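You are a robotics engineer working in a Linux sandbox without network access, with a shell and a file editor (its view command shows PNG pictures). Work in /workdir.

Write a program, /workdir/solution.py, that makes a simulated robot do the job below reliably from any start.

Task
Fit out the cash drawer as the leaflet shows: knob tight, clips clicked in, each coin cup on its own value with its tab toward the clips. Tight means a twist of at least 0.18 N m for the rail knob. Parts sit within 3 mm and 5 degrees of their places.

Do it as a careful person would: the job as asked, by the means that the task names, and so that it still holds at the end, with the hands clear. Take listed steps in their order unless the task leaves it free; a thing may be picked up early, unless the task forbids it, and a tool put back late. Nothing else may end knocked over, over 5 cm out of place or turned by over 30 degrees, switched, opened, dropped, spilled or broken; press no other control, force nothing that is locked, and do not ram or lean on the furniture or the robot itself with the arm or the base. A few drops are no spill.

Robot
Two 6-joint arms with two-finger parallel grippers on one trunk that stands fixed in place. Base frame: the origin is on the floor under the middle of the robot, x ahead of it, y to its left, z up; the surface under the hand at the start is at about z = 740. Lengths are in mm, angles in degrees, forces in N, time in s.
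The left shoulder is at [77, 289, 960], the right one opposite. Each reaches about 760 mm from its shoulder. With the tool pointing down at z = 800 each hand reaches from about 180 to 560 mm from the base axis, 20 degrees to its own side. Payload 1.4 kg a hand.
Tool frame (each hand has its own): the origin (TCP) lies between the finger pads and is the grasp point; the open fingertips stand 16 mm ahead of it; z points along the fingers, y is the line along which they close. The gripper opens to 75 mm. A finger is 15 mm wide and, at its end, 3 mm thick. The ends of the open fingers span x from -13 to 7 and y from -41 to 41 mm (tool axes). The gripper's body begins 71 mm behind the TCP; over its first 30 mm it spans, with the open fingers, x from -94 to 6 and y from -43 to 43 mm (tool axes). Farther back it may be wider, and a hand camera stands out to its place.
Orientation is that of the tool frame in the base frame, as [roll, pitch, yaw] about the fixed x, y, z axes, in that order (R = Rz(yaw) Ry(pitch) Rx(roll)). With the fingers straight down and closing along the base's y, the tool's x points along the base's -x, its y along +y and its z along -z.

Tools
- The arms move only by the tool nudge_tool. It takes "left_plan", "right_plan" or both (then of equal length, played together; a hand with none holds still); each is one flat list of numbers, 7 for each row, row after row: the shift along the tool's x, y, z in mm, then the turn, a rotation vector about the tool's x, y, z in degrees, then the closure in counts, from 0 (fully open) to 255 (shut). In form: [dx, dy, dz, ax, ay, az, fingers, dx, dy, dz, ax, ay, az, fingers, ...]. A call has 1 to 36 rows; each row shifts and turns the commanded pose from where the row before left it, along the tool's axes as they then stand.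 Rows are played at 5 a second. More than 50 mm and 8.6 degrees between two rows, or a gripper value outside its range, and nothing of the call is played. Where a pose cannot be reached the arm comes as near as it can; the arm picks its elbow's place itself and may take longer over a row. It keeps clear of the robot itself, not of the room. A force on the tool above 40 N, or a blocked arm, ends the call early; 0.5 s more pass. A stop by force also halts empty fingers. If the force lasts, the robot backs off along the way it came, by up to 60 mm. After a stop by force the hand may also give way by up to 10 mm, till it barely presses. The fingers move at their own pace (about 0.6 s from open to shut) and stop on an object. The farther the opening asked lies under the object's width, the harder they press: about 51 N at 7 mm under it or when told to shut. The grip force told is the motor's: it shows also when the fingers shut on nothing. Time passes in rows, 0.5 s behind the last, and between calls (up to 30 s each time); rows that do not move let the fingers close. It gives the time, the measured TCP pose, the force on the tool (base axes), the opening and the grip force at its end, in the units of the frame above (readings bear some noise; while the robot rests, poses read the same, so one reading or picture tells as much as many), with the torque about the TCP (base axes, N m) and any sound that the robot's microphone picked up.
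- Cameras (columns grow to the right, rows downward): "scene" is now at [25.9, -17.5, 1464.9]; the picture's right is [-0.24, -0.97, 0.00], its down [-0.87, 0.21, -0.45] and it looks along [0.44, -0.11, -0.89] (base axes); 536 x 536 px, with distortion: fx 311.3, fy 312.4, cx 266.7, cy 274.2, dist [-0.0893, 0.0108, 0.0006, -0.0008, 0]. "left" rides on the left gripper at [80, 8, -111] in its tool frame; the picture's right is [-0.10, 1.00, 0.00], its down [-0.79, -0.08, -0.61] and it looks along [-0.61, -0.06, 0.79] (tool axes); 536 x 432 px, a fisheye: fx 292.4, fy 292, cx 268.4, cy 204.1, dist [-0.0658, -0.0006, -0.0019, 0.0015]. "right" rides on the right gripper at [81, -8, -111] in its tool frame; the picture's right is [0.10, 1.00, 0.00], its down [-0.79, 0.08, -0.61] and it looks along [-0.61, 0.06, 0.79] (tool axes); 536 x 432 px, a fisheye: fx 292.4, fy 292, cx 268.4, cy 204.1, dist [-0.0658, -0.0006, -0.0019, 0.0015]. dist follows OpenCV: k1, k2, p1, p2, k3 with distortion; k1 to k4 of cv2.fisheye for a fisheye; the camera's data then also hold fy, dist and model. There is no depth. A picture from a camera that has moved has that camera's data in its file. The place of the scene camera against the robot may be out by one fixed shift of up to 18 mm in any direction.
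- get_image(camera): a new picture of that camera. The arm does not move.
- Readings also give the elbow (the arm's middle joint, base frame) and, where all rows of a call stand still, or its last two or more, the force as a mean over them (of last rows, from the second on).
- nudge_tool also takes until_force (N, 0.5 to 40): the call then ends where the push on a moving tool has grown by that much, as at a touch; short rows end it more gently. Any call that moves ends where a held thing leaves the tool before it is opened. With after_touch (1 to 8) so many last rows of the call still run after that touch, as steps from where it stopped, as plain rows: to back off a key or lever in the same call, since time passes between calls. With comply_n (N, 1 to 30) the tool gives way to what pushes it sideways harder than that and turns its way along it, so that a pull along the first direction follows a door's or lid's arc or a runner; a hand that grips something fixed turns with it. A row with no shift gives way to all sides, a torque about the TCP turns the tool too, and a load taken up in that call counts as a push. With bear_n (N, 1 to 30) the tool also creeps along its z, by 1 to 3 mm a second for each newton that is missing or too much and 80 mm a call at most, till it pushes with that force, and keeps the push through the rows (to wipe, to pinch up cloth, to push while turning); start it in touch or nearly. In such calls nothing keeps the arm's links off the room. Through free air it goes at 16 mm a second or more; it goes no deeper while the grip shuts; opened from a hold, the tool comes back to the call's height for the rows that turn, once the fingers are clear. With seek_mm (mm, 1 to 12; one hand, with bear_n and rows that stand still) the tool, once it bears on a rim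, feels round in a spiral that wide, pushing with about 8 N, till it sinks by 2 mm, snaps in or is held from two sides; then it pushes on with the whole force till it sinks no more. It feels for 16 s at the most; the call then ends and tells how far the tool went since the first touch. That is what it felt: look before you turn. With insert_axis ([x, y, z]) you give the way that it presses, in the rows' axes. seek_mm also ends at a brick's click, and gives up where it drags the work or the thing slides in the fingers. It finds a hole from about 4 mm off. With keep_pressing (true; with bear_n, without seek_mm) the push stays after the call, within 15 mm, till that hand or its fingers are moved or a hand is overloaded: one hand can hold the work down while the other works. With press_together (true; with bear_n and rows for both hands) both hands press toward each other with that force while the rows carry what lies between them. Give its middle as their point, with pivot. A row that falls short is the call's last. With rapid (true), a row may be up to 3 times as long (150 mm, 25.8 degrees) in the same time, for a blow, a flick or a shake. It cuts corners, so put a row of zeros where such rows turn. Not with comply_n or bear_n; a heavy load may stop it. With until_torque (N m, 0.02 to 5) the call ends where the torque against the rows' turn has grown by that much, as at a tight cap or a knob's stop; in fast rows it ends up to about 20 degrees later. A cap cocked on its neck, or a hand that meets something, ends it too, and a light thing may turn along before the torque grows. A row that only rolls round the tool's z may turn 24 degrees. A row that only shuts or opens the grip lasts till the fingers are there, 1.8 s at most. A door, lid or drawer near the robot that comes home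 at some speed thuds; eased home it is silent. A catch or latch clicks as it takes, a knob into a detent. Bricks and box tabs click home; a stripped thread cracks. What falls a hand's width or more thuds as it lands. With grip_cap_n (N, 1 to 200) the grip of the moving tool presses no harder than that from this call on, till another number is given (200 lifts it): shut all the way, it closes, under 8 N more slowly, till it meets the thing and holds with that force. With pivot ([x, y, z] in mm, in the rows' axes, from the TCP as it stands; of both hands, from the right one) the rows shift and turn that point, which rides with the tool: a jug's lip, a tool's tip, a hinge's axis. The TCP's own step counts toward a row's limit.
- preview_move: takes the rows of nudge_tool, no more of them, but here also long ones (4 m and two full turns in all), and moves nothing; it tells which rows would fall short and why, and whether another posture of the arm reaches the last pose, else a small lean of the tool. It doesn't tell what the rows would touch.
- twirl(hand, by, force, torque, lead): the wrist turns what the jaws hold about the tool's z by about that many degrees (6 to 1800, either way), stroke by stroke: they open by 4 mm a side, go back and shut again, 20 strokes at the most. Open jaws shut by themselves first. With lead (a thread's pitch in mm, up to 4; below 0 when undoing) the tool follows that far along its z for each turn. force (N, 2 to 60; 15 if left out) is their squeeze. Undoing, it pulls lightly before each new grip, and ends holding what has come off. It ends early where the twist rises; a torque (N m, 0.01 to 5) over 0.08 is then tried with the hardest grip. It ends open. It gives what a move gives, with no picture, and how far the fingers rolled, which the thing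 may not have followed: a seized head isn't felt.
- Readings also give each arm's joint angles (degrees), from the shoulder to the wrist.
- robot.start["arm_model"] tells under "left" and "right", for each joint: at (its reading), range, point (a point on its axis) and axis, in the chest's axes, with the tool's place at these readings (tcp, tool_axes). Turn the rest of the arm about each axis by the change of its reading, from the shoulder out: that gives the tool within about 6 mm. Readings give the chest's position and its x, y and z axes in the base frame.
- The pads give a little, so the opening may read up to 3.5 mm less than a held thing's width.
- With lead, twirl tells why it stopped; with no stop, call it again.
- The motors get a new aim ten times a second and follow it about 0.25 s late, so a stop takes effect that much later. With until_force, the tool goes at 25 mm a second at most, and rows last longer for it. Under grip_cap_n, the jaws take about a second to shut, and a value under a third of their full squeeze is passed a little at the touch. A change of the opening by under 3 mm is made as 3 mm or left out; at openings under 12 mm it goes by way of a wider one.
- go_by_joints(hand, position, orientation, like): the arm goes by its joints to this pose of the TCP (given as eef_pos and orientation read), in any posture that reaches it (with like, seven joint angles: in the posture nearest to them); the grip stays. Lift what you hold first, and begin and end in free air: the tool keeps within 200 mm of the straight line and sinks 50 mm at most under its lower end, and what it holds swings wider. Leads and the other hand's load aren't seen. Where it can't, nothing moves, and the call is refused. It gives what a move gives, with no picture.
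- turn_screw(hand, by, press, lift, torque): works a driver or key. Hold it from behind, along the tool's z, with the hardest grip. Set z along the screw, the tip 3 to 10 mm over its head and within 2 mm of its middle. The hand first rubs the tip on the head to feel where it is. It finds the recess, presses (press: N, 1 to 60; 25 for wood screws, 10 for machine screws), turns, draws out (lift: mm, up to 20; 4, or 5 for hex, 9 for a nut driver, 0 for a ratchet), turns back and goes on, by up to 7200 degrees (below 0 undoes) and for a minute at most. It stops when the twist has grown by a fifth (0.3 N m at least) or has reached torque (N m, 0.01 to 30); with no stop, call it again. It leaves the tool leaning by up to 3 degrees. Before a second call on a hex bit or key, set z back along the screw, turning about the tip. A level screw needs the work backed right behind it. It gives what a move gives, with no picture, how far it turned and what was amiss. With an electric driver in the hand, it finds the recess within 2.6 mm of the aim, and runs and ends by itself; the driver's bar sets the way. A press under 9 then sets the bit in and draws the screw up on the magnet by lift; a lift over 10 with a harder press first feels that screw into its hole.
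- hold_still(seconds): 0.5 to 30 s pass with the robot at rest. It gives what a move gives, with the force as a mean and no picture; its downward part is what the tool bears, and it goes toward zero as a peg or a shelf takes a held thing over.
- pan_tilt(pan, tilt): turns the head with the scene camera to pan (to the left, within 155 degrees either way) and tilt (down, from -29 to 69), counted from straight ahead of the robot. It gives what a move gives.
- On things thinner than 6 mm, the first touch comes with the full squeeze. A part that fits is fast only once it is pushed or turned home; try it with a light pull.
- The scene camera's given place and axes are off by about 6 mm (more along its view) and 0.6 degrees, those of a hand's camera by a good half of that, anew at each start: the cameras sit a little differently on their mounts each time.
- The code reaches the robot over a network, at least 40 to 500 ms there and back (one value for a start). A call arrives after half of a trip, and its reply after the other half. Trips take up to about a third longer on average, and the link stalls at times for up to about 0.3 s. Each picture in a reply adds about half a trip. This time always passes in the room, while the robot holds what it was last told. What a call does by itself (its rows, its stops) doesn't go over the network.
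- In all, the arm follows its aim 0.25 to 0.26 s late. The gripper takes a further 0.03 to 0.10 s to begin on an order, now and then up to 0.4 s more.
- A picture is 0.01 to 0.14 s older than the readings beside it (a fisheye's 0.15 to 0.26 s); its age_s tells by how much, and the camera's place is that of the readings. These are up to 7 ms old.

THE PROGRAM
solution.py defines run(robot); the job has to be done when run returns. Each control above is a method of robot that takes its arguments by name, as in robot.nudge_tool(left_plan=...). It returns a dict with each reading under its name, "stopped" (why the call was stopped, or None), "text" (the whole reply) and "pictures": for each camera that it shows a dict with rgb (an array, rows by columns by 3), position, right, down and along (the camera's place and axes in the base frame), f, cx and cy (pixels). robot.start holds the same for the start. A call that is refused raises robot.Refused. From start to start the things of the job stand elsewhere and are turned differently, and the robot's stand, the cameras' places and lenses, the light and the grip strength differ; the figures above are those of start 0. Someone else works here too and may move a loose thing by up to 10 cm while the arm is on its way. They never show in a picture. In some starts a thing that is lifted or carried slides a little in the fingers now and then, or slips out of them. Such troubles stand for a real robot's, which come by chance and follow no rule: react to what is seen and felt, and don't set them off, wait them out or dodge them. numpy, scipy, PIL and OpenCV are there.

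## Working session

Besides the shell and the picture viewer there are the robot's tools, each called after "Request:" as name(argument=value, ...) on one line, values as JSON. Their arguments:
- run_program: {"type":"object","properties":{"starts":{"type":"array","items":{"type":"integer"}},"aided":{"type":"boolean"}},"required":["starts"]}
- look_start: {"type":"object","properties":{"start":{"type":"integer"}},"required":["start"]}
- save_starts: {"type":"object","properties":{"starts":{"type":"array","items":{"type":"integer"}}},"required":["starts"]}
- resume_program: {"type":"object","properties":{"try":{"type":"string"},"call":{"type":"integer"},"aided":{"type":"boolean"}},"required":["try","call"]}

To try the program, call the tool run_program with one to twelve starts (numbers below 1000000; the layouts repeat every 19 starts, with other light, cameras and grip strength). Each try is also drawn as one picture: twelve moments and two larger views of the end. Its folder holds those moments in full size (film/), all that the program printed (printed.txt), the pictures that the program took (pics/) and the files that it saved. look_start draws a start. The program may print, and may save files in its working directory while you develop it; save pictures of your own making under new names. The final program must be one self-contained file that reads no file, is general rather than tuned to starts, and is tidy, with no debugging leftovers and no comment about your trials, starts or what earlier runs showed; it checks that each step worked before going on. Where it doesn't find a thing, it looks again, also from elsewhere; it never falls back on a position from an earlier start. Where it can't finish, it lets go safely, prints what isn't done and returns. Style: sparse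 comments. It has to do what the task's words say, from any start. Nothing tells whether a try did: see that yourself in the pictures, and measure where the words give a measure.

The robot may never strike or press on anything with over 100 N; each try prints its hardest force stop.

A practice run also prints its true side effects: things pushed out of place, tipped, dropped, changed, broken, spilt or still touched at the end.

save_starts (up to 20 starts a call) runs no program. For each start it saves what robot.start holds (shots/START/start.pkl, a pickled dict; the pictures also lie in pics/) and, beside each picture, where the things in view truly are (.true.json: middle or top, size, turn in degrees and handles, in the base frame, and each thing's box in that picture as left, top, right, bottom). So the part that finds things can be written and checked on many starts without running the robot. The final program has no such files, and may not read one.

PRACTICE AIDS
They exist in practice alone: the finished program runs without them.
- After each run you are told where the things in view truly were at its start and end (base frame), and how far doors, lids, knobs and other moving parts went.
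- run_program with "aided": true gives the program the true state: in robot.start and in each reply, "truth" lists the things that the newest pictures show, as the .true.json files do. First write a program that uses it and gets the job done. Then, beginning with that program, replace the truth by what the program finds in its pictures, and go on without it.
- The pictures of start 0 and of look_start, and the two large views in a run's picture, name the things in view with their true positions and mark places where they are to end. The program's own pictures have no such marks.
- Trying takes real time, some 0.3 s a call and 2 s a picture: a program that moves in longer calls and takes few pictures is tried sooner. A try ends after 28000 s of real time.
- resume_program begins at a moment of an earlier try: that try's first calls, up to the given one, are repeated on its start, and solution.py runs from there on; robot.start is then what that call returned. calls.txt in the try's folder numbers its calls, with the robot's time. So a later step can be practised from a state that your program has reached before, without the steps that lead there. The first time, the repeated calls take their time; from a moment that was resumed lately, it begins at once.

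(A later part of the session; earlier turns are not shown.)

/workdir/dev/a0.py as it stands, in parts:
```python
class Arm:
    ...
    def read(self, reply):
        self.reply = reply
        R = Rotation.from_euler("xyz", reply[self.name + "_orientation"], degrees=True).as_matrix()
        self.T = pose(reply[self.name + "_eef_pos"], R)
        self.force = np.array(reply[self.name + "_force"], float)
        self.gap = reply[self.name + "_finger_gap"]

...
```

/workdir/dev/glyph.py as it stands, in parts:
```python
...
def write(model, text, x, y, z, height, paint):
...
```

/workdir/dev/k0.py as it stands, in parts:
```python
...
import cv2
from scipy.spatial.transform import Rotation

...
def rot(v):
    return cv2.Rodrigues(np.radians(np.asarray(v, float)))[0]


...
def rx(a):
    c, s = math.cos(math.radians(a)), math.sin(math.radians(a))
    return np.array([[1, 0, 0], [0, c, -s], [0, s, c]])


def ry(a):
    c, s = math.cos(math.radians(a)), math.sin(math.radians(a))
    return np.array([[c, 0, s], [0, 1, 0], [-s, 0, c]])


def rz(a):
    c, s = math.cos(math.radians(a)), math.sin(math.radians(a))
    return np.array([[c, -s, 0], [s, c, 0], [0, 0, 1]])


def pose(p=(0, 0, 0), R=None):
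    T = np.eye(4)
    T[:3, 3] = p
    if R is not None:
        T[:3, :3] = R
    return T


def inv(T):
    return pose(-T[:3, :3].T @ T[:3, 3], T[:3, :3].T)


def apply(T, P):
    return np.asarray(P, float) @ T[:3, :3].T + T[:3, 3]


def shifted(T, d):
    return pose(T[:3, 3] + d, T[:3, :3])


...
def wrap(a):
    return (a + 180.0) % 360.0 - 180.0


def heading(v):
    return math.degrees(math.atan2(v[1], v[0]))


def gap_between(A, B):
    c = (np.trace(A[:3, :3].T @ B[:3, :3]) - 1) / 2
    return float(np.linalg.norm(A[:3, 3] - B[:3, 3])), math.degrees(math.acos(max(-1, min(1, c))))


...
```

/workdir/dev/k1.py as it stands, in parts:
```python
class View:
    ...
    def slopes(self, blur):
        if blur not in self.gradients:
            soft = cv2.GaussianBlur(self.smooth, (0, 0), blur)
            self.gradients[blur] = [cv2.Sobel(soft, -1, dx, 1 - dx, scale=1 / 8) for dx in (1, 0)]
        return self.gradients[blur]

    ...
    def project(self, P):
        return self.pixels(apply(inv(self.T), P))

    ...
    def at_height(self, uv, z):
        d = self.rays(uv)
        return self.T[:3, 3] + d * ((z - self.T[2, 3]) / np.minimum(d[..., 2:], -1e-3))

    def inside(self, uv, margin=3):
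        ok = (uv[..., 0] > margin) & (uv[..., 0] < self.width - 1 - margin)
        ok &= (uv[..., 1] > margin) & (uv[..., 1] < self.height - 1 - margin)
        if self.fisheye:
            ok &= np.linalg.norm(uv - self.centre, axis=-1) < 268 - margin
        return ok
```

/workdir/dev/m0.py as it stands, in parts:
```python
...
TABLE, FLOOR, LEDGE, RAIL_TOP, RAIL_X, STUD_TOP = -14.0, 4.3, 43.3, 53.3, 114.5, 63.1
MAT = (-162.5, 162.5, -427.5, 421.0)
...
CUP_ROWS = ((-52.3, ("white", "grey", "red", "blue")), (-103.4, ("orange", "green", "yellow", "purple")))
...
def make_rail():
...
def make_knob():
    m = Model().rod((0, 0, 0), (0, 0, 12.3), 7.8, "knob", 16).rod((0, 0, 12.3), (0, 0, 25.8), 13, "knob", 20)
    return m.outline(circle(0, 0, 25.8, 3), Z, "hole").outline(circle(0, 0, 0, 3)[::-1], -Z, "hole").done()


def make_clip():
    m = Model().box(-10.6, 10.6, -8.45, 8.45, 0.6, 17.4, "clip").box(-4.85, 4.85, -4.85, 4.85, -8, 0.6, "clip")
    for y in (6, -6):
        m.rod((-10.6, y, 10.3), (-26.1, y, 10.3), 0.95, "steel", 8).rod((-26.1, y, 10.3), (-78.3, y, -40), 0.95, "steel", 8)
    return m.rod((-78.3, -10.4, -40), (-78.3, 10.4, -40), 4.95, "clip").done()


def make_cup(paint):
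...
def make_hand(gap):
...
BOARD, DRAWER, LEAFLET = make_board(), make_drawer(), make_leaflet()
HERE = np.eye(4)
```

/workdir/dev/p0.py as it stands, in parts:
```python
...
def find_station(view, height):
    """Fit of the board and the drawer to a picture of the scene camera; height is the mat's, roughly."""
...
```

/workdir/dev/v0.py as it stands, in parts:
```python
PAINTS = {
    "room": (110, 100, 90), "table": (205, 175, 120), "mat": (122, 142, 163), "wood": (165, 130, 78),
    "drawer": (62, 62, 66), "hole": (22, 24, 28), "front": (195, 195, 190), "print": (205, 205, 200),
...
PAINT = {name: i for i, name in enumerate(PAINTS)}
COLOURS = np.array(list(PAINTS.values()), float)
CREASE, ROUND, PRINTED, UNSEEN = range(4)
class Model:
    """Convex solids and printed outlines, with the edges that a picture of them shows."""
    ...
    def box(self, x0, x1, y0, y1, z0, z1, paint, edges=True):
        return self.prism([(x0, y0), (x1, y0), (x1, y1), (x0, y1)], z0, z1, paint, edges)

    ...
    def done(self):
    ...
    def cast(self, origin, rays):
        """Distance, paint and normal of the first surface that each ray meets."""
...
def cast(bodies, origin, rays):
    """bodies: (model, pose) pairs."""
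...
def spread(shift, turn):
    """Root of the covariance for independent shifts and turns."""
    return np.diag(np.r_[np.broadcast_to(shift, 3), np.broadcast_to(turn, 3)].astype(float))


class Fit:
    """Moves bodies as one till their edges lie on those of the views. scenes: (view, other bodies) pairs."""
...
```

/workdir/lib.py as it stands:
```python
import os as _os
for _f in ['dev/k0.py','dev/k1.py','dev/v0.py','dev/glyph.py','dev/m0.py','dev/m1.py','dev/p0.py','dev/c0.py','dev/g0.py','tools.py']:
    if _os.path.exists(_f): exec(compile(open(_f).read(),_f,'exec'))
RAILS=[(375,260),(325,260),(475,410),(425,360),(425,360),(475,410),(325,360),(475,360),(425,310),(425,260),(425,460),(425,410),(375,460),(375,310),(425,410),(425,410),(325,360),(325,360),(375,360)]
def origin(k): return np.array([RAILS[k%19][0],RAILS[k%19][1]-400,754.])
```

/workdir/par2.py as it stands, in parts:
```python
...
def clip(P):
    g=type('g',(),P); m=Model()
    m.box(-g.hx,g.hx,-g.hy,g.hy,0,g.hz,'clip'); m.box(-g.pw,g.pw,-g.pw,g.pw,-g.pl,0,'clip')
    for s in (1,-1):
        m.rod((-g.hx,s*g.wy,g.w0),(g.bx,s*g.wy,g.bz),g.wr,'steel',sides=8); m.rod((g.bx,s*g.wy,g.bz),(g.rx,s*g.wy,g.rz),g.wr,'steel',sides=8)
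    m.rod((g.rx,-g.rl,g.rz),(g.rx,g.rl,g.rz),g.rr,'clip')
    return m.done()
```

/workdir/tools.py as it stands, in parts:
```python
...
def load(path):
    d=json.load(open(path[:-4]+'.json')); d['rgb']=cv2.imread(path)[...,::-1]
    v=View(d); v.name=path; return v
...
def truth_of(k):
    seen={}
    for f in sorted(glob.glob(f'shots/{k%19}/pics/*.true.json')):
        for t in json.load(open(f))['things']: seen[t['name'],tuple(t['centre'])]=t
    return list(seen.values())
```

View /workdir/v/a.png

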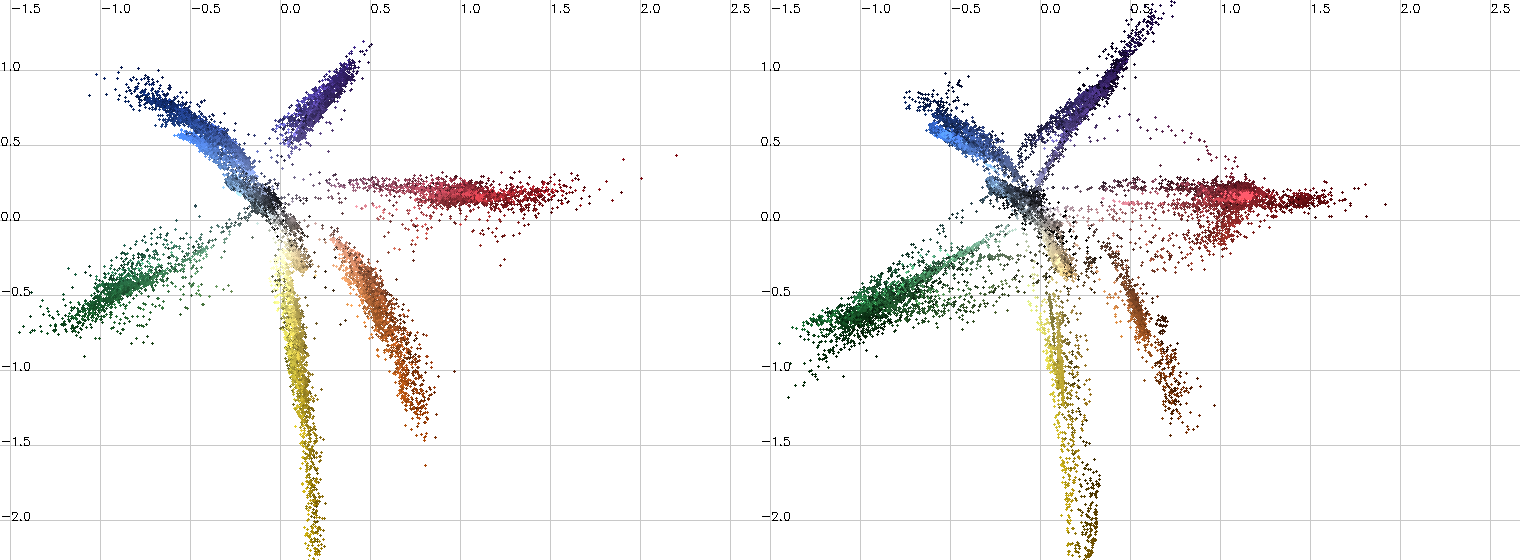

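```bash
cd /workdir && python - <<'E'
s=open('dev/v0.py').read()
s=s.replace('"table": (195, 160, 108), "mat": (112, 142, 178)','"table": (205, 175, 120), "mat": (122, 142, 163)')
open('dev/v0.py','w').write(s)
E
cat > dev/m1.py <<'E'


class Part:
    """A kind of loose part: its model, the solids that show its colour, and the ways it can lie."""

    def __init__(self, kind, model, paint, rests, turns, hulls=None):
        self.kind, self.model, self.paint, self.rests, self.turns = kind, model, paint, rests, turns
        self.hulls = hulls or [corners for _, corners, its in model.solids if its == PAINT[paint]]
        self.anchor = (self.hulls[0].min(0) + self.hulls[0].max(0)) / 2
        lengths = np.linalg.norm(model.lines[:, 3:6] - model.lines[:, :3], axis=1)
        counts = np.ceil(lengths / 3).astype(int) * (model.lines[:, 12] != PRINTED)
        line = np.repeat(np.arange(len(counts)), counts)
        points = np.vstack([model.corners, model.along(line, np.concatenate([np.arange(n) / max(n, 1) for n in counts]))])
        self.points = points[np.unique(np.round(points / 2.5), axis=0, return_index=True)[1]]


def cup_part(paint):
    model = make_cup(paint)
    body = np.vstack([corners for _, corners, _ in model.solids[1:-1]])
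    rests = [np.eye(3), ry(90), ry(-90), rx(90), rx(-90), ry(-153)]
    return Part("cup", model, paint, rests, 360, [np.unique(body, axis=0), model.solids[-1][1]])


DIVIDER = Part("divider", Model().box(-64, 64, -1.95, 1.95, 0, 39, "divider").done(), "divider", [np.eye(3), rx(90)], 180)
RAIL = Part("rail", make_rail(), "steel", [np.eye(3), rx(90)], 180)
KNOB = Part("knob", make_knob(), "knob", [np.eye(3), rx(180), rx(90), rx(70)], 360)
CLIP = Part("clip", make_clip(), "clip", [rx(90.7), rx(-90.7), ry(26.5), rx(180)], 360)
CUPS = {paint: cup_part(paint) for _, paints in CUP_ROWS for paint in paints}


class Thing:
    def __init__(self, part, name, T=None):
        self.part, self.name, self.T = part, name, T
        self.sure = False
        self.goal = None

    @property
    def centre(self):
        return apply(self.T, self.part.model.middle)
E
cat >> dev/p0.py <<'E'


def pixel_grid(view, step):
    return np.stack(np.meshgrid(np.arange(0.0, view.width, step), np.arange(0.0, view.height, step)), -1)


def balance(view, bodies, gain):
    """Gives the view colour-true pictures by the mat's known colour; gain serves if the mat is hardly seen."""
    uv = pixel_grid(view, 9).reshape(-1, 2)
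    uv = uv[view.inside(uv, 8)]
    soft = cv2.GaussianBlur(view.smooth, (0, 0), 0.8)
    on_mat = uv[cast(bodies, view.T[:3, 3], view.rays(uv))[1] == PAINT["mat"]].astype(int)
    colours = soft[on_mat[:, 1], on_mat[:, 0]] + 1
    if len(colours) > 50:
        usual = np.median(colours / colours[:, 1:2], 0)
        colours = colours[np.abs(np.log(colours / colours[:, 1:2] / usual)).max(1) < 0.07]
    if len(colours) > 40:
        gain = COLOURS[PAINT["mat"]] / np.median(colours / colours[:, 1:2], 0) / np.percentile(colours[:, 1], 65)
    logs = np.log(soft * gain.astype(np.float32) + 10)
    red, blue = logs[..., 0] - logs[..., 1], logs[..., 2] - logs[..., 1]
    view.hue, view.chroma = np.degrees(np.arctan2(blue, red)), np.hypot(red, blue)
    view.light = logs[..., 1] - math.log(COLOURS[PAINT["mat"], 1] + 10)
    return gain


# Hue, its tolerance and the least chroma, in the plane of log(red / green) and log(blue / green).
HUES = {"red": (2, 24, 0.32), "knob": (2, 24, 0.32), "purple": (68, 26, 0.3), "blue": (128, 22, 0.38),
        "clip": (130, 22, 0.36), "green": (-147, 35, 0.25), "yellow": (-84, 12, 0.42), "orange": (-44, 15, 0.5)}
SHADES = {"white": (-0.25, 2.0), "grey": (-1.2, 0.15), "divider": (-0.7, 0.8), "steel": (-0.8, 2.0)}


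def likeness(view, paint):
    """From -1 to 1 for each pixel: how much it looks like that paint."""
    if paint in HUES:
        hue, width, least = HUES[paint]
        like = np.minimum((width - np.abs(wrap(view.hue - hue))) / 5, (view.chroma - least) / 0.08)
    else:
        low, high = SHADES[paint]
        along = view.chroma * np.cos(np.radians(view.hue - 130))
        like = np.minimum(np.minimum((0.115 - along) / 0.04, (0.22 - view.chroma) / 0.06),
                          np.minimum(view.light - low, high - view.light) / 0.15)
    return np.clip(like, -1, 1).astype(np.float32)


class Relief:
    """Heights of what loose parts can lie on."""

    def __init__(self, bodies):
        self.heights = np.full((350, 750), TABLE, np.float32)
        solids = [apply(T, corners) for model, T in bodies for _, corners, _ in model.solids]
        for corners in sorted(solids, key=lambda c: c[:, 2].max()):
            hull = cv2.convexHull(np.round((corners[:, 1::-1] + (750, 300)) * 8).astype(np.int32))
            cv2.fillConvexPoly(self.heights, hull, float(corners[:, 2].max()), shift=4)
        self.heights = np.minimum(self.heights, cv2.erode(self.heights, np.ones((2, 2))) + 40)

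    def at(self, P):
        cell = np.clip(np.round((P[..., :2] + (300, 750)) / 2).astype(int), 0, (349, 749))
        return self.heights[cell[..., 0], cell[..., 1]]

    def on_ray(self, part, R, origin, ray):
        """Poses, turned by R with the anchor on the ray, that stand on the ground or on what juts from it."""
        points = (part.points[::max(1, len(part.points) // 120)] - part.anchor) @ R.T
        low = ((part.model.corners - part.anchor) @ R.T)[:, 2].min()
        poses = []
        for level in (TABLE, 0.0, FLOOR, 11.0, 37.3, LEDGE, RAIL_TOP):
            p = origin + ray * (level - low - origin[2]) / min(ray[2], -0.05)
            sunk = self.at(p + points) - (p + points)[:, 2]
            if sunk.max() > -2 and (sunk > 5).mean() < (0.3 if level < 1 else 0.12):
                poses.append(pose(p - R @ part.anchor, R))
        return poses


def silhouette(view, part, T, corner, scale, shape):
    mask = np.zeros(shape, np.uint8)
    for hull in part.hulls:
        uv = (view.project(apply(T, hull)) - corner) * scale
        cv2.fillConvexPoly(mask, cv2.convexHull(np.round(np.clip(uv, -3000, 3000) * 16).astype(np.int32)), 1, shift=4)
    return mask


def coverage(view, part, T, others):
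    """The share of the part's visible outline that has its colour, less the colour around it, and the share in sight."""
    uv = view.project(apply(T, np.vstack(part.hulls)))
    corner, size = uv.min(0), np.minimum(np.ptp(uv, axis=0), 900)
    scale = min(1.0, 70 / size.max())
    corner, shape = corner - 6 / scale, tuple((size[::-1] * scale + 12).astype(int))
    inner = silhouette(view, part, T, corner, scale, shape)
    outer = cv2.dilate(inner, np.ones((7, 7))) - cv2.dilate(inner, np.ones((3, 3)))
    rows, columns = np.nonzero(inner + outer)
    uv, own = np.c_[columns, rows] / scale + corner, inner[rows, columns] > 0
    eye, rays = view.T[:3, 3], view.rays(uv)
    depth, paint, _ = cast(others, eye, rays)
    its = np.minimum(cast([(part.model, T)], eye, rays)[0], np.linalg.norm(apply(T, part.anchor) - eye) + part.model.radius / 2)
    seen = view.inside(uv) & np.where(own, depth > its - 4, (paint != PAINT["hand"]) & ~akin(paint, part.paint))
    if (seen & own).sum() < 5:
        return 0.0, 0.0
    like = likeness(view, part.paint)[uv[seen, 1].round().astype(int), uv[seen, 0].round().astype(int)] / 2 + 0.5
    return float(like[own[seen]].mean() - like[~own[seen]].sum() / max(outer.sum(), 1)), (seen & own).sum() / own.sum()


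def akin(paints, paint):
    for family in (("red", "knob"), ("blue", "clip"), ("white", "grey", "divider", "steel", "front", "paper", "drawer", "hand")):
        if paint in family:
            return np.isin(paints, [PAINT[name] for name in family])
    return paints == PAINT[paint]


class Sighting:
    """A part fitted to a view from a guess of its pose."""

    def __init__(self, view, part, T, others, root, search=True):
        self.fit = Fit([(view, others)], [(part.model, T)], apply(T, part.model.middle), root, search, 2, 3.0)
        self.part, self.T = part, self.fit.T
        self.colour, self.share = coverage(view, part, self.T, others)
        self.score = (self.fit.support + 0.6 * self.colour) * min(1.0, self.fit.seen / 25) * min(1.0, 0.7 + self.share)


def blobs(view, part, others, near=None, within=1e4):
    """Middles of the patches of the part's colour that known things don't account for, largest first."""
    like = likeness(view, part.paint)
    grid = pixel_grid(view, 3)
    rays = view.rays(grid.reshape(-1, 2))
    eye = view.T[:3, 3]
    depth, paint, _ = cast(others, eye, rays)
    hit = eye + rays * depth[:, None]
    astray = (depth > 2000) | (hit[:, 0] > 340) | (np.abs(hit[:, 1]) > 640) | ~view.inside(grid.reshape(-1, 2))
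    astray |= np.isin(paint, (PAINT["hand"], PAINT["paper"]))
    known = akin(paint, part.paint) & ((paint != PAINT["drawer"]) | (part.paint != "white"))

    def spread_out(mask, by):
        mask = cv2.resize(mask.reshape(grid.shape[:2]).astype(np.uint8), None, fx=3, fy=3, interpolation=cv2.INTER_NEAREST)
        return cv2.dilate(np.roll(mask, (-1, -1), (0, 1)), np.ones((by, by)))[:view.height, :view.width] > 0

    like[spread_out(astray | known, 5 if view.fisheye else 3)] = 0
    high = spread_out(hit[:, 2] > 22, 1)
    like[high] = np.maximum(like[high], 0)
    mask = (like > 0.2).astype(np.uint8)
    if part.paint in SHADES:
        mask = cv2.morphologyEx(mask, cv2.MORPH_OPEN, np.ones((5, 5) if view.fisheye else (3, 3)))
    mask = cv2.morphologyEx(mask, cv2.MORPH_CLOSE, np.ones((3, 3)))
    _, _, stats, middles = cv2.connectedComponentsWithStats(mask)
    face = np.prod(np.sort(np.ptp(part.hulls[0], axis=0))[1:])
    found = []
    for area, uv in zip(stats[1:, 4], middles[1:]):
        spot = view.at_height(uv, 12.0)
        share = area * (np.linalg.norm(spot - eye) / view.f[0]) ** 2 / face
        if share > 0.15 and area > 5 and (near is None or np.linalg.norm(spot[:2] - near[:2]) < within):
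            found.append((abs(math.log(share / 1.2)), uv))
    return like, [uv for _, uv in sorted(found, key=lambda f: f[0])]


def guesses(view, part, like, uv, relief, turns):
    """Poses near the pixel uv whose outline best covers the part's colour, best first."""
    eye, ray = view.T[:3, 3], view.rays(uv)
    size = np.linalg.norm(part.model.corners - part.anchor, axis=1).max()
    per_mm = view.f[0] / np.linalg.norm(view.at_height(uv, 25.0) - eye) * 1.15
    scale = min(1.0, 22 / (np.ptp(part.hulls[0], axis=0).max() / 2 * per_mm))
    half = int(size * per_mm * scale) + 2
    slip = int(np.ptp(part.hulls[0], axis=0).max() * 0.4 * per_mm * scale) + 1
    origin = uv * scale - half - slip
    patch = cv2.warpAffine(like, np.array([[scale, 0, -origin[0]], [0, scale, -origin[1]]]), (2 * (half + slip) + 1,) * 2)
    found = []
    for R in turns:
        for T in relief.on_ray(part, R, eye, ray):
            mask = silhouette(view, part, T, uv - half / scale, scale, (2 * half + 1,) * 2).astype(np.float32)
            _, score, _, at = cv2.minMaxLoc(cv2.matchTemplate(patch, mask, cv2.TM_CCORR))
            anchor = apply(T, part.anchor)
            found.append((score, shifted(T, view.at_height(uv + (np.array(at) - slip) / scale, anchor[2]) - anchor)))
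    return [T for _, T in sorted(found, key=lambda f: -f[0])]


def difference(part, A, B):
    """Distance and angle between two poses of a part, leaving out the turns that change nothing."""
    apart = float(np.linalg.norm(apply(A, part.model.middle) - apply(B, part.model.middle)))
    if part.kind == "knob":
        return apart, math.degrees(math.acos(np.clip(A[:3, 2] @ B[:3, 2], -1, 1)))
    if part.turns == 180:
        return apart, math.degrees(math.acos(min(1.0, np.abs((A[:3, :2] * B[:3, :2]).sum(0)).min())))
    return apart, gap_between(A, B)[1]


def detect(view, part, others, relief, near=None, within=1e4, thorough=False):
    """Sightings of the part in a view, one for each patch of its colour, best first."""
    like, spots = blobs(view, part, others, near, within)
    yaws = np.arange(0, part.turns, 30 if part.kind == "knob" else 15 if part.kind == "cup" else 7.5)
    turns = [rz(yaw) @ rest for rest in part.rests for yaw in (yaws[:1] if part.kind == "knob" and abs(rest[2, 2]) > 0.9 else yaws)]
    found = []
    for uv in spots[:7 if part.kind == "clip" else 3]:
        spot = view.at_height(uv, 12.0)
        leans = [np.eye(3)]
        for axis, edge, out in ((0, MAT[1], Y), (0, MAT[0], -Y), (1, MAT[2], X), (1, MAT[3], -X)):
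            if abs(spot[axis] - edge) < (45 if part.kind == "cup" else 90) and part.kind in ("cup", "clip"):
                leans.append(rot(out * (19 if part.kind == "cup" else 13)))
        if thorough:
            leans += [rot(rz(a) @ X * b) for a in range(0, 360, 60) for b in (20, 40)]
        tried, best = [], None
        for T in guesses(view, part, like, uv, relief, [lean @ R for lean in leans for R in turns])[:60 if thorough else 30]:
            if len(tried) < (14 if thorough else 6) and all(max(difference(part, T, U)) > 22 for U in tried):
                tried.append(T)
                sighting = Sighting(view, part, T, others, spread((2.5, 2.5, 4), (4, 4, 5)))
                if best is None or sighting.score > best.score:
                    best = sighting
        if best:
            found.append(Sighting(view, part, best.T, others, spread(2, 2.5)))
    return sorted(found, key=lambda s: -s.score)
E
sed -i "s#'dev/m0.py',#'dev/m0.py','dev/m1.py',#" lib.py
cat > t.py <<'E'
exec(open('lib.py').read())
ST=pickle.load(open('sceneT.pkl','rb')); D=pickle.load(open('D.pkl','rb'))
base=[(BOARD,HERE),(DRAWER,HERE)]; relief=Relief(base)
def truthT(t,k):
    return np.array(t['centre'])-origin(k)
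for n,d in D.items():
    if 'right' not in n: continue
    k=int(n.split('start')[1].split('/')[0]); v=load(n); v.T=d['T']; B=base+[(make_hand(75),v.T@inv(d['mount']))]
    balance(v,B,np.ones(3)); t0=time.time(); out=[]
    tr=[t for t in truth_of(k) if t['name']=='coin cup']
    for c,part in CUPS.items():
        for s in detect(v,part,B,relief)[:1]:
            m=apply(s.T,(0,0,26)); t=min(tr,key=lambda t:np.linalg.norm(truthT(t,k)-m))
            out.append('%s %.2f/%.2f/%.1f d%.0f y%.0f t%.0f'%(c[:3],s.fit.support,s.colour,s.share,np.linalg.norm(truthT(t,k)-m),wrap(heading(-s.T[:3,1])-t['yaw']),math.degrees(math.acos(s.T[2,2]))-t['tilt']))
    print(n[-20:],round(time.time()-t0,1),' | '.join(out))
E
python t.py
```

```text
2/pics/114_right.png 6.8 whi 0.69/0.73/1.0 d4 y3 t2 | gre 0.69/0.85/0.4 d456 y-76 t90 | red 0.74/0.94/1.0 d2 y-2 t0 | blu 0.68/0.85/0.4 d6 y-1 t3 | ora 0.81/0.85/1.0 d3 y-0 t1 | pur 0.73/0.95/1.0 d1 y1 t1
2/pics/116_right.png 5.4 whi 0.55/0.81/0.9 d38 y11 t5 | gre 0.63/0.82/0.5 d245 y-47 t163 | red 0.80/0.93/0.6 d3 y-1 t2 | blu 0.70/0.91/0.6 d8 y-3 t4 | ora 0.80/0.88/0.9 d4 y2 t0 | pur 0.82/0.95/0.4 d0 y1 t1
2/pics/118_right.png 1.8 gre 0.68/0.54/0.4 d11 y-175 t83 | blu 0.54/0.58/0.5 d488 y-103 t128
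2/pics/121_right.png 3.2 red 0.80/0.94/1.0 d2 y0 t1 | blu 0.53/0.66/0.3 d523 y-112 t73 | gre 0.73/0.97/0.8 d1 y1 t0 | pur 0.71/0.95/1.0 d1 y1 t1
2/pics/123_right.png 2.3 gre 0.73/0.70/1.0 d0 y-0 t1 | blu 0.76/0.89/0.5 d9 y1 t4 | pur 0.69/0.45/0.9 d19 y179 t92
2/pics/126_right.png 4.3 whi 0.48/0.70/0.8 d241 y74 t148 | gre 0.56/0.50/0.5 d606 y28 t158 | blu 0.65/0.56/0.3 d467 y-113 t5 | gre 0.77/0.96/0.8 d1 y-0 t0
2/pics/128_right.png 2.7 whi 0.32/0.47/1.0 d134 y-116 t89 | gre 0.67/0.81/0.4 d16 y-18 t1 | gre 0.54/0.75/1.0 d13 y-178 t150 | pur 0.70/0.86/0.8 d7 y-179 t99
2/pics/130_right.png 5.1 whi 0.70/0.70/1.0 d1 y1 t1 | gre 0.55/0.67/0.9 d19 y1 t2 | red 0.74/0.96/0.4 d5 y-1 t3 | ora 0.72/0.86/1.0 d2 y-0 t0 | gre 0.60/0.96/0.9 d2 y1 t1 | pur 0.69/0.97/1.0 d0 y0 t0
2/pics/133_right.png 4.2 whi 0.35/0.63/1.0 d152 y64 t146 | gre 0.67/0.68/1.0 d0 y-1 t0 | red 0.82/0.98/0.5 d1 y-0 t1 | blu 0.82/0.91/0.9 d1 y-0 t1 | gre 0.72/0.97/0.7 d1 y-0 t0 | pur 0.67/0.98/1.0 d1 y-0 t1
2/pics/135_right.png 4.4 whi 0.41/0.38/1.0 d161 y66 t146 | gre 0.74/0.71/0.6 d9 y177 t88 | red 0.71/0.97/0.4 d8 y169 t17 | blu 0.77/0.84/1.0 d1 y-0 t1 | gre 0.49/0.95/0.9 d1 y-0 t0 | yel 0.72/0.95/1.0 d1 y1 t-0 | pur 0.62/0.97/1.0 d1 y-0 t1
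2/pics/138_right.png 5.7 whi 0.54/0.70/0.5 d165 y-97 t150 | gre 0.75/0.91/0.2 d3 y-0 t5 | red 0.71/0.93/0.6 d0 y1 t1 | ora 0.67/0.90/1.0 d1 y-0 t1 | gre 0.46/0.67/0.7 d45 y-25 t1 | pur 0.55/0.93/1.0 d1 y-1 t1
2/pics/140_right.png 4.6 whi 0.68/0.74/1.0 d6 y-0 t2 | gre 0.80/0.92/1.0 d1 y0 t0 | blu 0.78/0.63/0.8 d1 y-0 t1 | ora 0.81/0.86/1.0 d0 y-0 t1 | yel 0.60/0.98/0.3 d19 y-90 t-3 | pur 0.68/0.93/0.5 d8 y-1 t90
2/pics/142_right.png 3.1 gre 0.71/0.85/0.8 d511 y68 t89 | blu 0.74/0.62/1.0 d1 y0 t2 | pur 0.76/0.97/0.9 d1 y0 t1
0/pics/026_right.png 2.5 whi 0.62/0.39/0.5 d48 y-2 t95 | gre 0.63/0.43/1.0 d21 y1 t152 | ora 0.73/0.87/0.7 d9 y0 t2
0/pics/028_right.png 3.6 whi 0.65/0.96/1.0 d3 y0 t1 | gre 0.70/0.70/0.9 d204 y152 t161 | red 0.76/0.99/1.0 d2 y0 t1 | ora 0.59/0.78/0.4 d12 y2 t2 | gre 0.71/0.95/1.0 d6 y-1 t1 | pur 0.77/0.94/0.3 d12 y91 t1
0/pics/031_right.png 4.7 whi 0.73/0.87/1.0 d1 y1 t0 | gre 0.52/0.46/1.0 d30 y-180 t138 | red 0.65/0.98/0.9 d5 y-1 t1 | blu 0.66/0.85/1.0 d1 y-1 t0 | ora 0.62/0.85/0.5 d3 y-1 t1 | yel 0.60/0.92/1.0 d5 y-2 t1
6/pics/025_right.png 3.3 whi 0.21/0.27/1.0 d58 y165 t71 | gre 0.20/0.32/0.8 d72 y169 t73 | red 0.56/0.90/1.0 d6 y-171 t97 | ora 0.70/0.80/1.0 d12 y1 t-2 | yel 0.76/0.92/0.4 d28 y-18 t94
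6/pics/028_right.png 2.5 whi 0.81/0.95/0.4 d11 y-0 t0 | gre 0.68/0.68/0.4 d9 y-0 t1 | red 0.78/0.96/1.0 d11 y-0 t0 | gre 0.83/0.92/0.3 d34 y1 t1
6/pics/030_right.png 3.6 whi 0.83/0.81/0.7 d28 y-4 t150 | gre 0.68/0.84/0.7 d1 y0 t1 | red 0.75/0.98/1.0 d1 y-0 t-3 | pur 0.73/0.99/0.8 d6 y-2 t2
6/pics/034_right.png 2.9 whi 0.53/0.39/0.9 d101 y-26 t145 | gre 0.51/0.40/0.9 d101 y-41 t143 | ora 0.56/0.81/1.0 d9 y-0 t2 | yel 0.67/0.92/0.9 d5 y0 t3
6/pics/036_right.png 3.2 whi 0.72/0.88/1.0 d8 y0 t1 | gre 0.52/0.72/1.0 d8 y0 t1 | red 0.70/0.96/1.0 d6 y-1 t-2 | ora 0.36/0.52/1.0 d5 y0 t-6
6/pics/039_right.png 3.7 gre 0.71/0.92/0.5 d7 y179 t2 | red 0.47/0.96/0.6 d2 y-1 t-3 | blu 0.61/0.94/1.0 d5 y-2 t1 | ora 0.46/0.80/1.0 d2 y0 t1 | yel 0.75/0.93/1.0 d0 y-0 t0
```

```bash
cd /workdir && python - <<'E'
s=open('dev/p0.py').read()
s=s.replace('''class Relief:''','''def find_leaflet(view, others):
    def rim(out):
        side = [(t, s * (210 + out)) for t in np.linspace(0.1, 0.9, 6) for s in (1, -1)]
        foot = [(-out / 300, y) for y in np.linspace(-190, 190, 12)]
        return np.array([(142 * t, y, 266 * t) for t, y in side + foot])

    like, found = likeness(view, "white"), []
    places = np.stack(np.meshgrid(np.arange(170, 400, 6.0), np.arange(-240, 241, 10.0), TABLE), -1).reshape(-1, 1, 3)
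    for yaw in range(-24, 25, 3):
        uv = view.project(places + np.vstack([rim(-10), rim(10)]) @ rz(yaw).T).astype(np.float32)
        scores = cv2.remap(like, uv, None, cv2.INTER_LINEAR) @ np.repeat((1, -1), 24) / 48
        found.append((scores.max(), pose(places[scores.argmax(), 0], rz(yaw))))
    score, T = max(found, key=lambda f: f[0])
    if score > 0.3:
        return Fit([(view, others)], [(LEAFLET, T)], T[:3, 3], spread((4, 5, 0.01), (0.01, 2, 1.5))).T


class Relief:''')
s=s.replace('''class Sighting:''','''def explained(fit, part):
    """The share of the sharp edges in and round the part's outline that its model accounts for."""
    if not fit.used:
        return 0.0
    edges = fit.used[0]
    view = edges.view
    gx, gy = view.slopes(1)
    inside = cv2.dilate(silhouette(view, part, fit.T, 0, 1, view.rgb.shape[:2]), np.ones((3, 3))) > 0
    lines = np.ones(inside.shape, np.uint8)
    lines[edges.uv[:, 1].round().astype(int), edges.uv[:, 0].round().astype(int)] = 0
    away = cv2.distanceTransform(lines, cv2.DIST_L2, 3)[inside]
    sharp = np.clip(np.sqrt((gx[inside] ** 2 + gy[inside] ** 2).sum(1)) - 3, 0, 15)
    return float(sharp @ np.clip(3.5 - away, 0, 1) / (sharp.sum() + 1))


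class Sighting:''')
s=s.replace('''        self.score = (self.fit.support + 0.6 * self.colour) * min(1.0, self.fit.seen / 25) * min(1.0, 0.7 + self.share)''','''        self.tidy = explained(self.fit, part)
        self.score = (self.fit.support + 0.8 * self.colour + 0.5 * self.tidy) / 2.3
        self.score *= min(1.0, self.fit.seen / 25) * min(1.0, 0.75 + self.share / 2)''')
open('dev/p0.py','w').write(s)
E
cat > t.py <<'E'
exec(open('lib.py').read())
ST=pickle.load(open('sceneT.pkl','rb'))
base=[(BOARD,HERE),(DRAWER,HERE)]; relief=Relief(base)
known=[(RAIL.model,pose((0,400,8)))]+[(DIVIDER.model,pose((-85,y,0))) for y in (215,255,295)]
items=[(10,'runs/006_start10/pics/005_scene.png'),(6,'runs/006_start6/pics/005_scene.png'),(12,'runs/004_start12/pics/145_scene.png')]+[(k,f'shots/{k}/pics/000_scene.png') for k in range(19)]
for k,n in items:
    v=load(n); v.T=inv(find_station(v,754).T)@v.T
    balance(v,base,np.ones(3)); t0=time.time(); out=[]
    L=find_leaflet(v,base); B=base+known+([(LEAFLET,L)] if L is not None else [])
    tr=[t for t in truth_of(k) if t['name'] in('coin cup','rail knob')]
    for c,part in list(CUPS.items())+[('knob',KNOB)]:
        for s in detect(v,part,B,relief)[:1]:
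            m=apply(s.T,(0,0,26 if part.kind=='cup' else 13))+origin(k); t=min(tr,key=lambda t:np.linalg.norm(t['centre']-m))
            d=np.linalg.norm(t['centre']-m); y=wrap(heading(-s.T[:3,1])-t['yaw'])*(c!='knob'); ti=math.degrees(math.acos(s.T[2,2]))-t['tilt']
            out.append('%s %.2f'%(c[:4],s.score)+('' if d<6 and abs(y)<8 and abs(ti)<8 else '[d%.0f y%.0f t%.0f]'%(d,y,ti)))
    print(k,round(time.time()-t0,1),None if L is None else (L[:2,3].round().tolist(),round(heading(L[:3,0]))),' '.join(out))
E
python t.py
```

```text
10 5.6 ([220.0, -60.0], 1) whit 0.78 grey 0.75[d30 y-1 t153] red 0.85[d31 y-179 t156] blue 0.81 oran 0.78[d20 y-3 t171] gree 0.82[d18 y-177 t166] yell 0.86 purp 0.86 knob 0.59
6 5.4 ([273.0, -29.0], 5) whit 0.80 grey 0.81 red 0.80 blue 0.62[d3 y179 t2] oran 0.83 gree 0.81[d19 y-0 t6] yell 0.74[d7 y20 t97] purp 0.85 knob 0.64
12 5.2 ([278.0, -18.0], -5) whit 0.76[d20 y0 t3] grey 0.78[d3 y-179 t3] red 0.87[d7 y180 t91] blue 0.83 oran 0.81[d8 y174 t90] gree 0.84 yell 0.80 purp 0.83 knob 0.35[d2 y-0 t-90]
0 5.8 ([238.0, -23.0], -2) whit 0.41[d35 y127 t-3] grey 0.59[d111 y-104 t67] red 0.84[d30 y-2 t154] blue 0.75 oran 0.72 gree 0.67[d21 y51 t138] yell 0.80 purp 0.84 knob 0.67
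1 4.6 ([272.0, 203.0], 1) whit 0.80 grey 0.79 red 0.82 blue 0.60[d5 y-179 t1] gree 0.77[d8 y9 t92] yell 0.55[d19 y-114 t97] purp 0.84 knob 0.77
2 4.5 ([245.0, -67.0], -1) whit 0.79 grey 0.74[d6 y-1 t0] red 0.85 blue 0.81 oran 0.78 gree 0.84 yell 0.81 purp 0.83[d28 y-1 t154] knob 0.61[d41 y0 t70]
3 4.0 ([248.0, -123.0], 7) whit 0.80 grey 0.76[d34 y180 t152] red 0.82[d26 y-8 t156] blue 0.78 oran 0.82 gree 0.77[d10 y-2 t16] yell 0.81 purp 0.80 knob 0.25[d26 y-0 t90]
4 3.9 ([286.0, -61.0], 10) whit 0.74 grey 0.72[d32 y177 t153] red 0.79[d16 y5 t166] blue 0.78 oran 0.77[d7 y-177 t92] gree 0.84[d27 y172 t155] yell 0.77 purp 0.80 knob 0.54
5 4.3 ([287.0, 32.0], 0) whit 0.78 grey 0.72[d29 y-3 t154] red 0.82 blue 0.77[d18 y-169 t147] oran 0.81 gree 0.82 yell 0.80[d17 y9 t149] purp 0.83[d28 y-180 t156] knob 0.59
6 4.9 ([275.0, -29.0], 7) whit 0.83 grey 0.72[d32 y177 t153] red 0.82[d4 y10 t5] blue 0.63[d30 y-176 t154] oran 0.81 gree 0.55[d27 y-21 t85] yell 0.73[d21 y-2 t1] purp 0.83 knob 0.60
7 3.3 ([267.0, 8.0], 1) whit 0.71[d33 y-40 t155] grey 0.49[d301 y-179 t155] red 0.85 blue 0.74 oran 0.69[d8 y7 t91] gree 0.56[d37 y-123 t84] yell 0.82[d7 y-3 t13] knob 0.19[d30 y0 t74]
8 6.1 ([261.0, -16.0], 3) whit 0.76 grey 0.51[d121 y-173 t91] red 0.77[d8 y-0 t6] blue 0.74 oran 0.71[d7 y-165 t4] gree 0.72[d14 y96 t5] yell 0.75 purp 0.70[d5 y-12 t4] knob 0.57[d4 y0 t91]
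9 5.2 ([267.0, -62.0], -6) whit 0.46[d98 y-71 t91] grey 0.46[d192 y107 t1] red 0.58[d26 y100 t16] blue 0.82 oran 0.65[d5 y-170 t1] gree 0.84 yell 0.81 purp 0.81 knob 0.59
10 5.6 ([219.0, -60.0], 1) whit 0.75 grey 0.78 red 0.81 blue 0.80 oran 0.74[d4 y-1 t16] gree 0.83[d16 y-177 t166] yell 0.86 purp 0.86 knob 0.68[d4 y-0 t92]
11 5.6 ([276.0, 24.0], -6) whit 0.81 grey 0.45[d270 y167 t100] red 0.76[d2 y-179 t-2] blue 0.77 oran 0.82 gree 0.61[d14 y-0 t18] yell 0.79[d4 y144 t106] purp 0.61[d13 y-15 t91] knob 0.63
12 5.6 ([278.0, -18.0], -5) whit 0.78[d17 y88 t90] grey 0.78 red 0.88[d5 y-179 t91] blue 0.83 oran 0.78[d8 y174 t89] gree 0.84 yell 0.81 purp 0.84 knob 0.42[d3 y-0 t-91]
13 5.1 ([251.0, -116.0], 4) whit 0.74 grey 0.78 red 0.84 blue 0.83[d19 y179 t91] oran 0.83[d6 y-179 t95] gree 0.79[d19 y0 t6] yell 0.81[d3 y179 t3] purp 0.86[d13 y179 t159] knob 0.49
14 4.8 ([290.0, -20.0], 2) whit 0.78 grey 0.76[d9 y-179 t92] red 0.81 blue 0.80 oran 0.76[d24 y-0 t3] gree 0.81[d20 y177 t169] yell 0.84 purp 0.86[d12 y-155 t97] knob 0.56[d6 y-0 t70]
15 5.3 ([262.0, -5.0], 7) whit 0.78 grey 0.75[d29 y-0 t154] red 0.80[d18 y5 t162] blue 0.78 oran 0.79[d10 y-4 t17] gree 0.77[d5 y-177 t10] yell 0.84 purp 0.78[d10 y-171 t94] knob 0.54[d3 y-0 t91]
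16 4.8 ([207.0, 87.0], 5) whit 0.84 grey 0.75[d14 y-71 t87] red 0.83[d9 y77 t91] blue 0.64[d30 y-175 t153] oran 0.77[d27 y-1 t156] gree 0.63[d11 y-53 t3] yell 0.78 purp 0.80 knob 0.58
17 5.0 ([262.0, 30.0], -12) whit 0.79 grey 0.77[d31 y179 t154] red 0.82[d24 y174 t90] blue 0.79[d2 y179 t-0] oran 0.75[d5 y-168 t2] gree 0.85[d19 y173 t158] yell 0.72[d3 y-180 t3] purp 0.85 knob 0.57
18 4.8 ([264.0, -48.0], -5) whit 0.77 grey 0.79 red 0.90[d9 y-12 t96] blue 0.80 oran 0.80 gree 0.82[d5 y-7 t13] yell 0.85 purp 0.82 knob 0.71
```

```bash
cd /workdir && python - <<'E'
s=open('dev/p0.py').read()
old=s[s.index('def coverage('):s.index('def akin(')]
new='''def appearance(view, part, T, others):
    """How well the part's colour fills its outline, how ill its shading suits its faces, and the share in sight."""
    uv = view.project(apply(T, np.vstack(part.hulls)))
    corner, size = uv.min(0), np.minimum(np.ptp(uv, axis=0), 900)
    scale = min(1.0, 60 / size.max())
    corner, shape = np.round(corner - 6 / scale), tuple((size[::-1] * scale + 12).astype(int))
    inner = silhouette(view, part, T, corner, scale, shape)
    outer = cv2.dilate(inner, np.ones((7, 7))) - cv2.dilate(inner, np.ones((3, 3)))
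    rows, columns = np.nonzero(inner + outer)
    uv, own = np.round(np.c_[columns, rows] / scale + corner), inner[rows, columns] > 0
    eye, rays = view.T[:3, 3], view.rays(uv)
    depth, paint, _ = cast(others, eye, rays)
    its, its_paint, normal = cast([(part.model, T)], eye, rays)
    around = ~own
    own &= its_paint == PAINT[part.paint]
    seen = own & view.inside(uv) & (depth > its - 4)
    around &= view.inside(uv) & (paint != PAINT["hand"]) & ~akin(paint, part.paint)
    if seen.sum() < 8:
        return 0.0, 1.0, 0.0
    at = np.clip(uv[:, 1], 0, view.height - 1).astype(int), np.clip(uv[:, 0], 0, view.width - 1).astype(int)
    like = likeness(view, part.paint)[at] / 2 + 0.5
    local = apply(inv(T), eye + rays[seen] * its[seen, None])
    hollow = (part.kind == "cup") & (np.abs(local[:, 0]) < 21) & (np.abs(local[:, 1]) < 33.2) & (local[:, 2] > 3)
    n = normal[seen]
    causes = np.c_[n[:, 2], -1.0 * hollow * (local[:, 2] < 29), n[:, :2], -n[:, :2], np.ones(len(n)), -np.ones(len(n))]
    light = np.log(view.smooth[at][seen].max(1) + 10)
    blotchy = np.abs(causes @ nnls(causes, light, maxiter=500)[0] - light).mean()
    return float(like[seen].mean() - like[around].sum() / max(outer.sum(), 1)), float(blotchy), seen.sum() / own.sum()


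'''
s=s.replace(old,new).replace("self.colour, self.share = coverage(view, part, self.T, others)","self.colour, self.blotchy, self.share = appearance(view, part, self.T, others)")
open('dev/p0.py','w').write(s)
s=open('dev/k0.py').read()
s=s.replace("from scipy.spatial.transform","from scipy.optimize import nnls\nfrom scipy.spatial.transform"); open('dev/k0.py','w').write(s)
E
cat > t.py <<'E'
exec(open('lib.py').read())
D=pickle.load(open('D.pkl','rb'))
base=[(BOARD,HERE),(DRAWER,HERE)]; relief=Relief(base)
known=[(RAIL.model,pose((0,400,8)))]+[(DIVIDER.model,pose((-85,y,0))) for y in (215,255,295)]
items=[(10,'runs/006_start10/pics/005_scene.png'),(6,'runs/006_start6/pics/005_scene.png'),(12,'runs/004_start12/pics/145_scene.png')]+[(k,f'shots/{k}/pics/000_scene.png') for k in (2,3,4,5,13,14,15,17,18)]
items+=[(int(n.split('start')[1].split('/')[0]),n) for n in D if 'right' in n]
LOG=[]; S0=Sighting
class Sighting(S0):
    def __init__(s,*a,**k): S0.__init__(s,*a,**k); LOG.append(s)
data=[]
for k,n in items:
    v=load(n); B=base+known
    if n in D: v.T=D[n]['T']; B=B+[(make_hand(75),v.T@inv(D[n]['mount']))]
    else: v.T=inv(find_station(v,754).T)@v.T
    balance(v,B,np.ones(3))
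    tr=[t for t in truth_of(k) if t['name'] in('coin cup',)]
    for c,part in list(CUPS.items()):
        like,spots=blobs(v,part,B)
        for uv in spots[:3]:
            LOG.clear(); detect(v,part,B,relief,v.at_height(uv,12.),1); rows=[]
            for s in LOG:
                m=apply(s.T,(0,0,26))+origin(k); t=min(tr,key=lambda t:np.linalg.norm(t['centre']-m))
                d=np.linalg.norm(t['centre']-m); y=wrap(heading(-s.T[:3,1])-t['yaw']); ti=math.degrees(math.acos(s.T[2,2]))-t['tilt']
                rows.append((d<14 and abs(y)<10 and abs(ti)<10,s.fit.support,s.colour,s.tidy,s.blotchy,s.share,s.fit.seen,s.T[2,2],d))
            if rows: data.append((n,c,np.array(rows,float)))
pickle.dump(data,open('hyp.pkl','wb'))
E
time python t.py; cat > t2.py <<'E'
import pickle,numpy as np
from scipy.optimize import minimize
np.set_printoptions(precision=2,suppress=True,linewidth=170)
data=pickle.load(open('hyp.pkl','rb'))
for tag in ('scene','right'):
    d=[r for n,c,r in data if tag in n]; has=[r for r in d if r[:,0].any()]; miss=[r for r in d if not r[:,0].any() and r[:,8].min()<35 and r[:,5].max()>.8 and r[:,2].max()>.75]
    F=lambda r:np.c_[r[:,1:6],np.minimum(r[:,6],200)/200]
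    def loss(w): return sum(-np.log(np.exp(F(r)@w)[r[:,0]>0].sum()/np.exp(F(r)@w).sum()) for r in has)+.002*w@w
    w=minimize(loss,np.zeros(6)).x
    acc=lambda w:np.mean([r[np.argmax(F(r)@w),0] for r in has])
    print(tag,len(d),len(has),'missed',len(miss),w,acc(w),acc(np.array([1,.8,.5,0,0,0])),acc(np.array([1,.8,.5,-2,0,0])),acc(np.array([1,1,1,-3,0,0])))
    print(' good',np.percentile(np.array([r[r[:,0]>0][0] for r in has]),[5,50,95],axis=0)[:,1:7].T.round(2).tolist())
    print(' false',np.percentile(np.array([r[-1] for r in d if r[:,8].min()>60]),[5,50,95],axis=0)[:,1:7].T.round(2).tolist())
E
python t2.py
```

```text
scene 158 69 missed 28 [ 21.27  17.24  -6.3  -16.56   9.86  29.38] 0.9565217391304348 0.8115942028985508 0.8840579710144928 0.9130434782608695
 good [[0.56, 0.73, 0.81], [0.75, 0.89, 0.97], [0.79, 0.84, 0.96], [0.08, 0.1, 0.14], [0.99, 1.0, 1.0], [59.8, 72.0, 86.6]]
 false [[0.13, 0.29, 0.56], [0.17, 0.29, 0.59], [0.57, 0.84, 0.98], [0.02, 0.12, 0.36], [0.86, 1.0, 1.0], [31.4, 46.0, 79.15]]
right 128 87 missed 1 [ 17.61   9.81   3.22 -18.33   0.07  10.29] 0.9425287356321839 0.8850574712643678 0.9195402298850575 0.8850574712643678
 good [[0.45, 0.68, 0.8], [0.63, 0.92, 0.99], [0.29, 0.7, 0.88], [0.08, 0.15, 0.23], [0.41, 0.98, 1.0], [60.2, 198.0, 360.0]]
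 false [[0.23, 0.46, 0.63], [0.36, 0.59, 0.73], [0.35, 0.63, 0.93], [0.03, 0.09, 0.33], [0.32, 0.93, 1.0], [36.5, 87.5, 166.25]]
real	2m35.109s
user	2m35.653s
sys	0m1.956s
```

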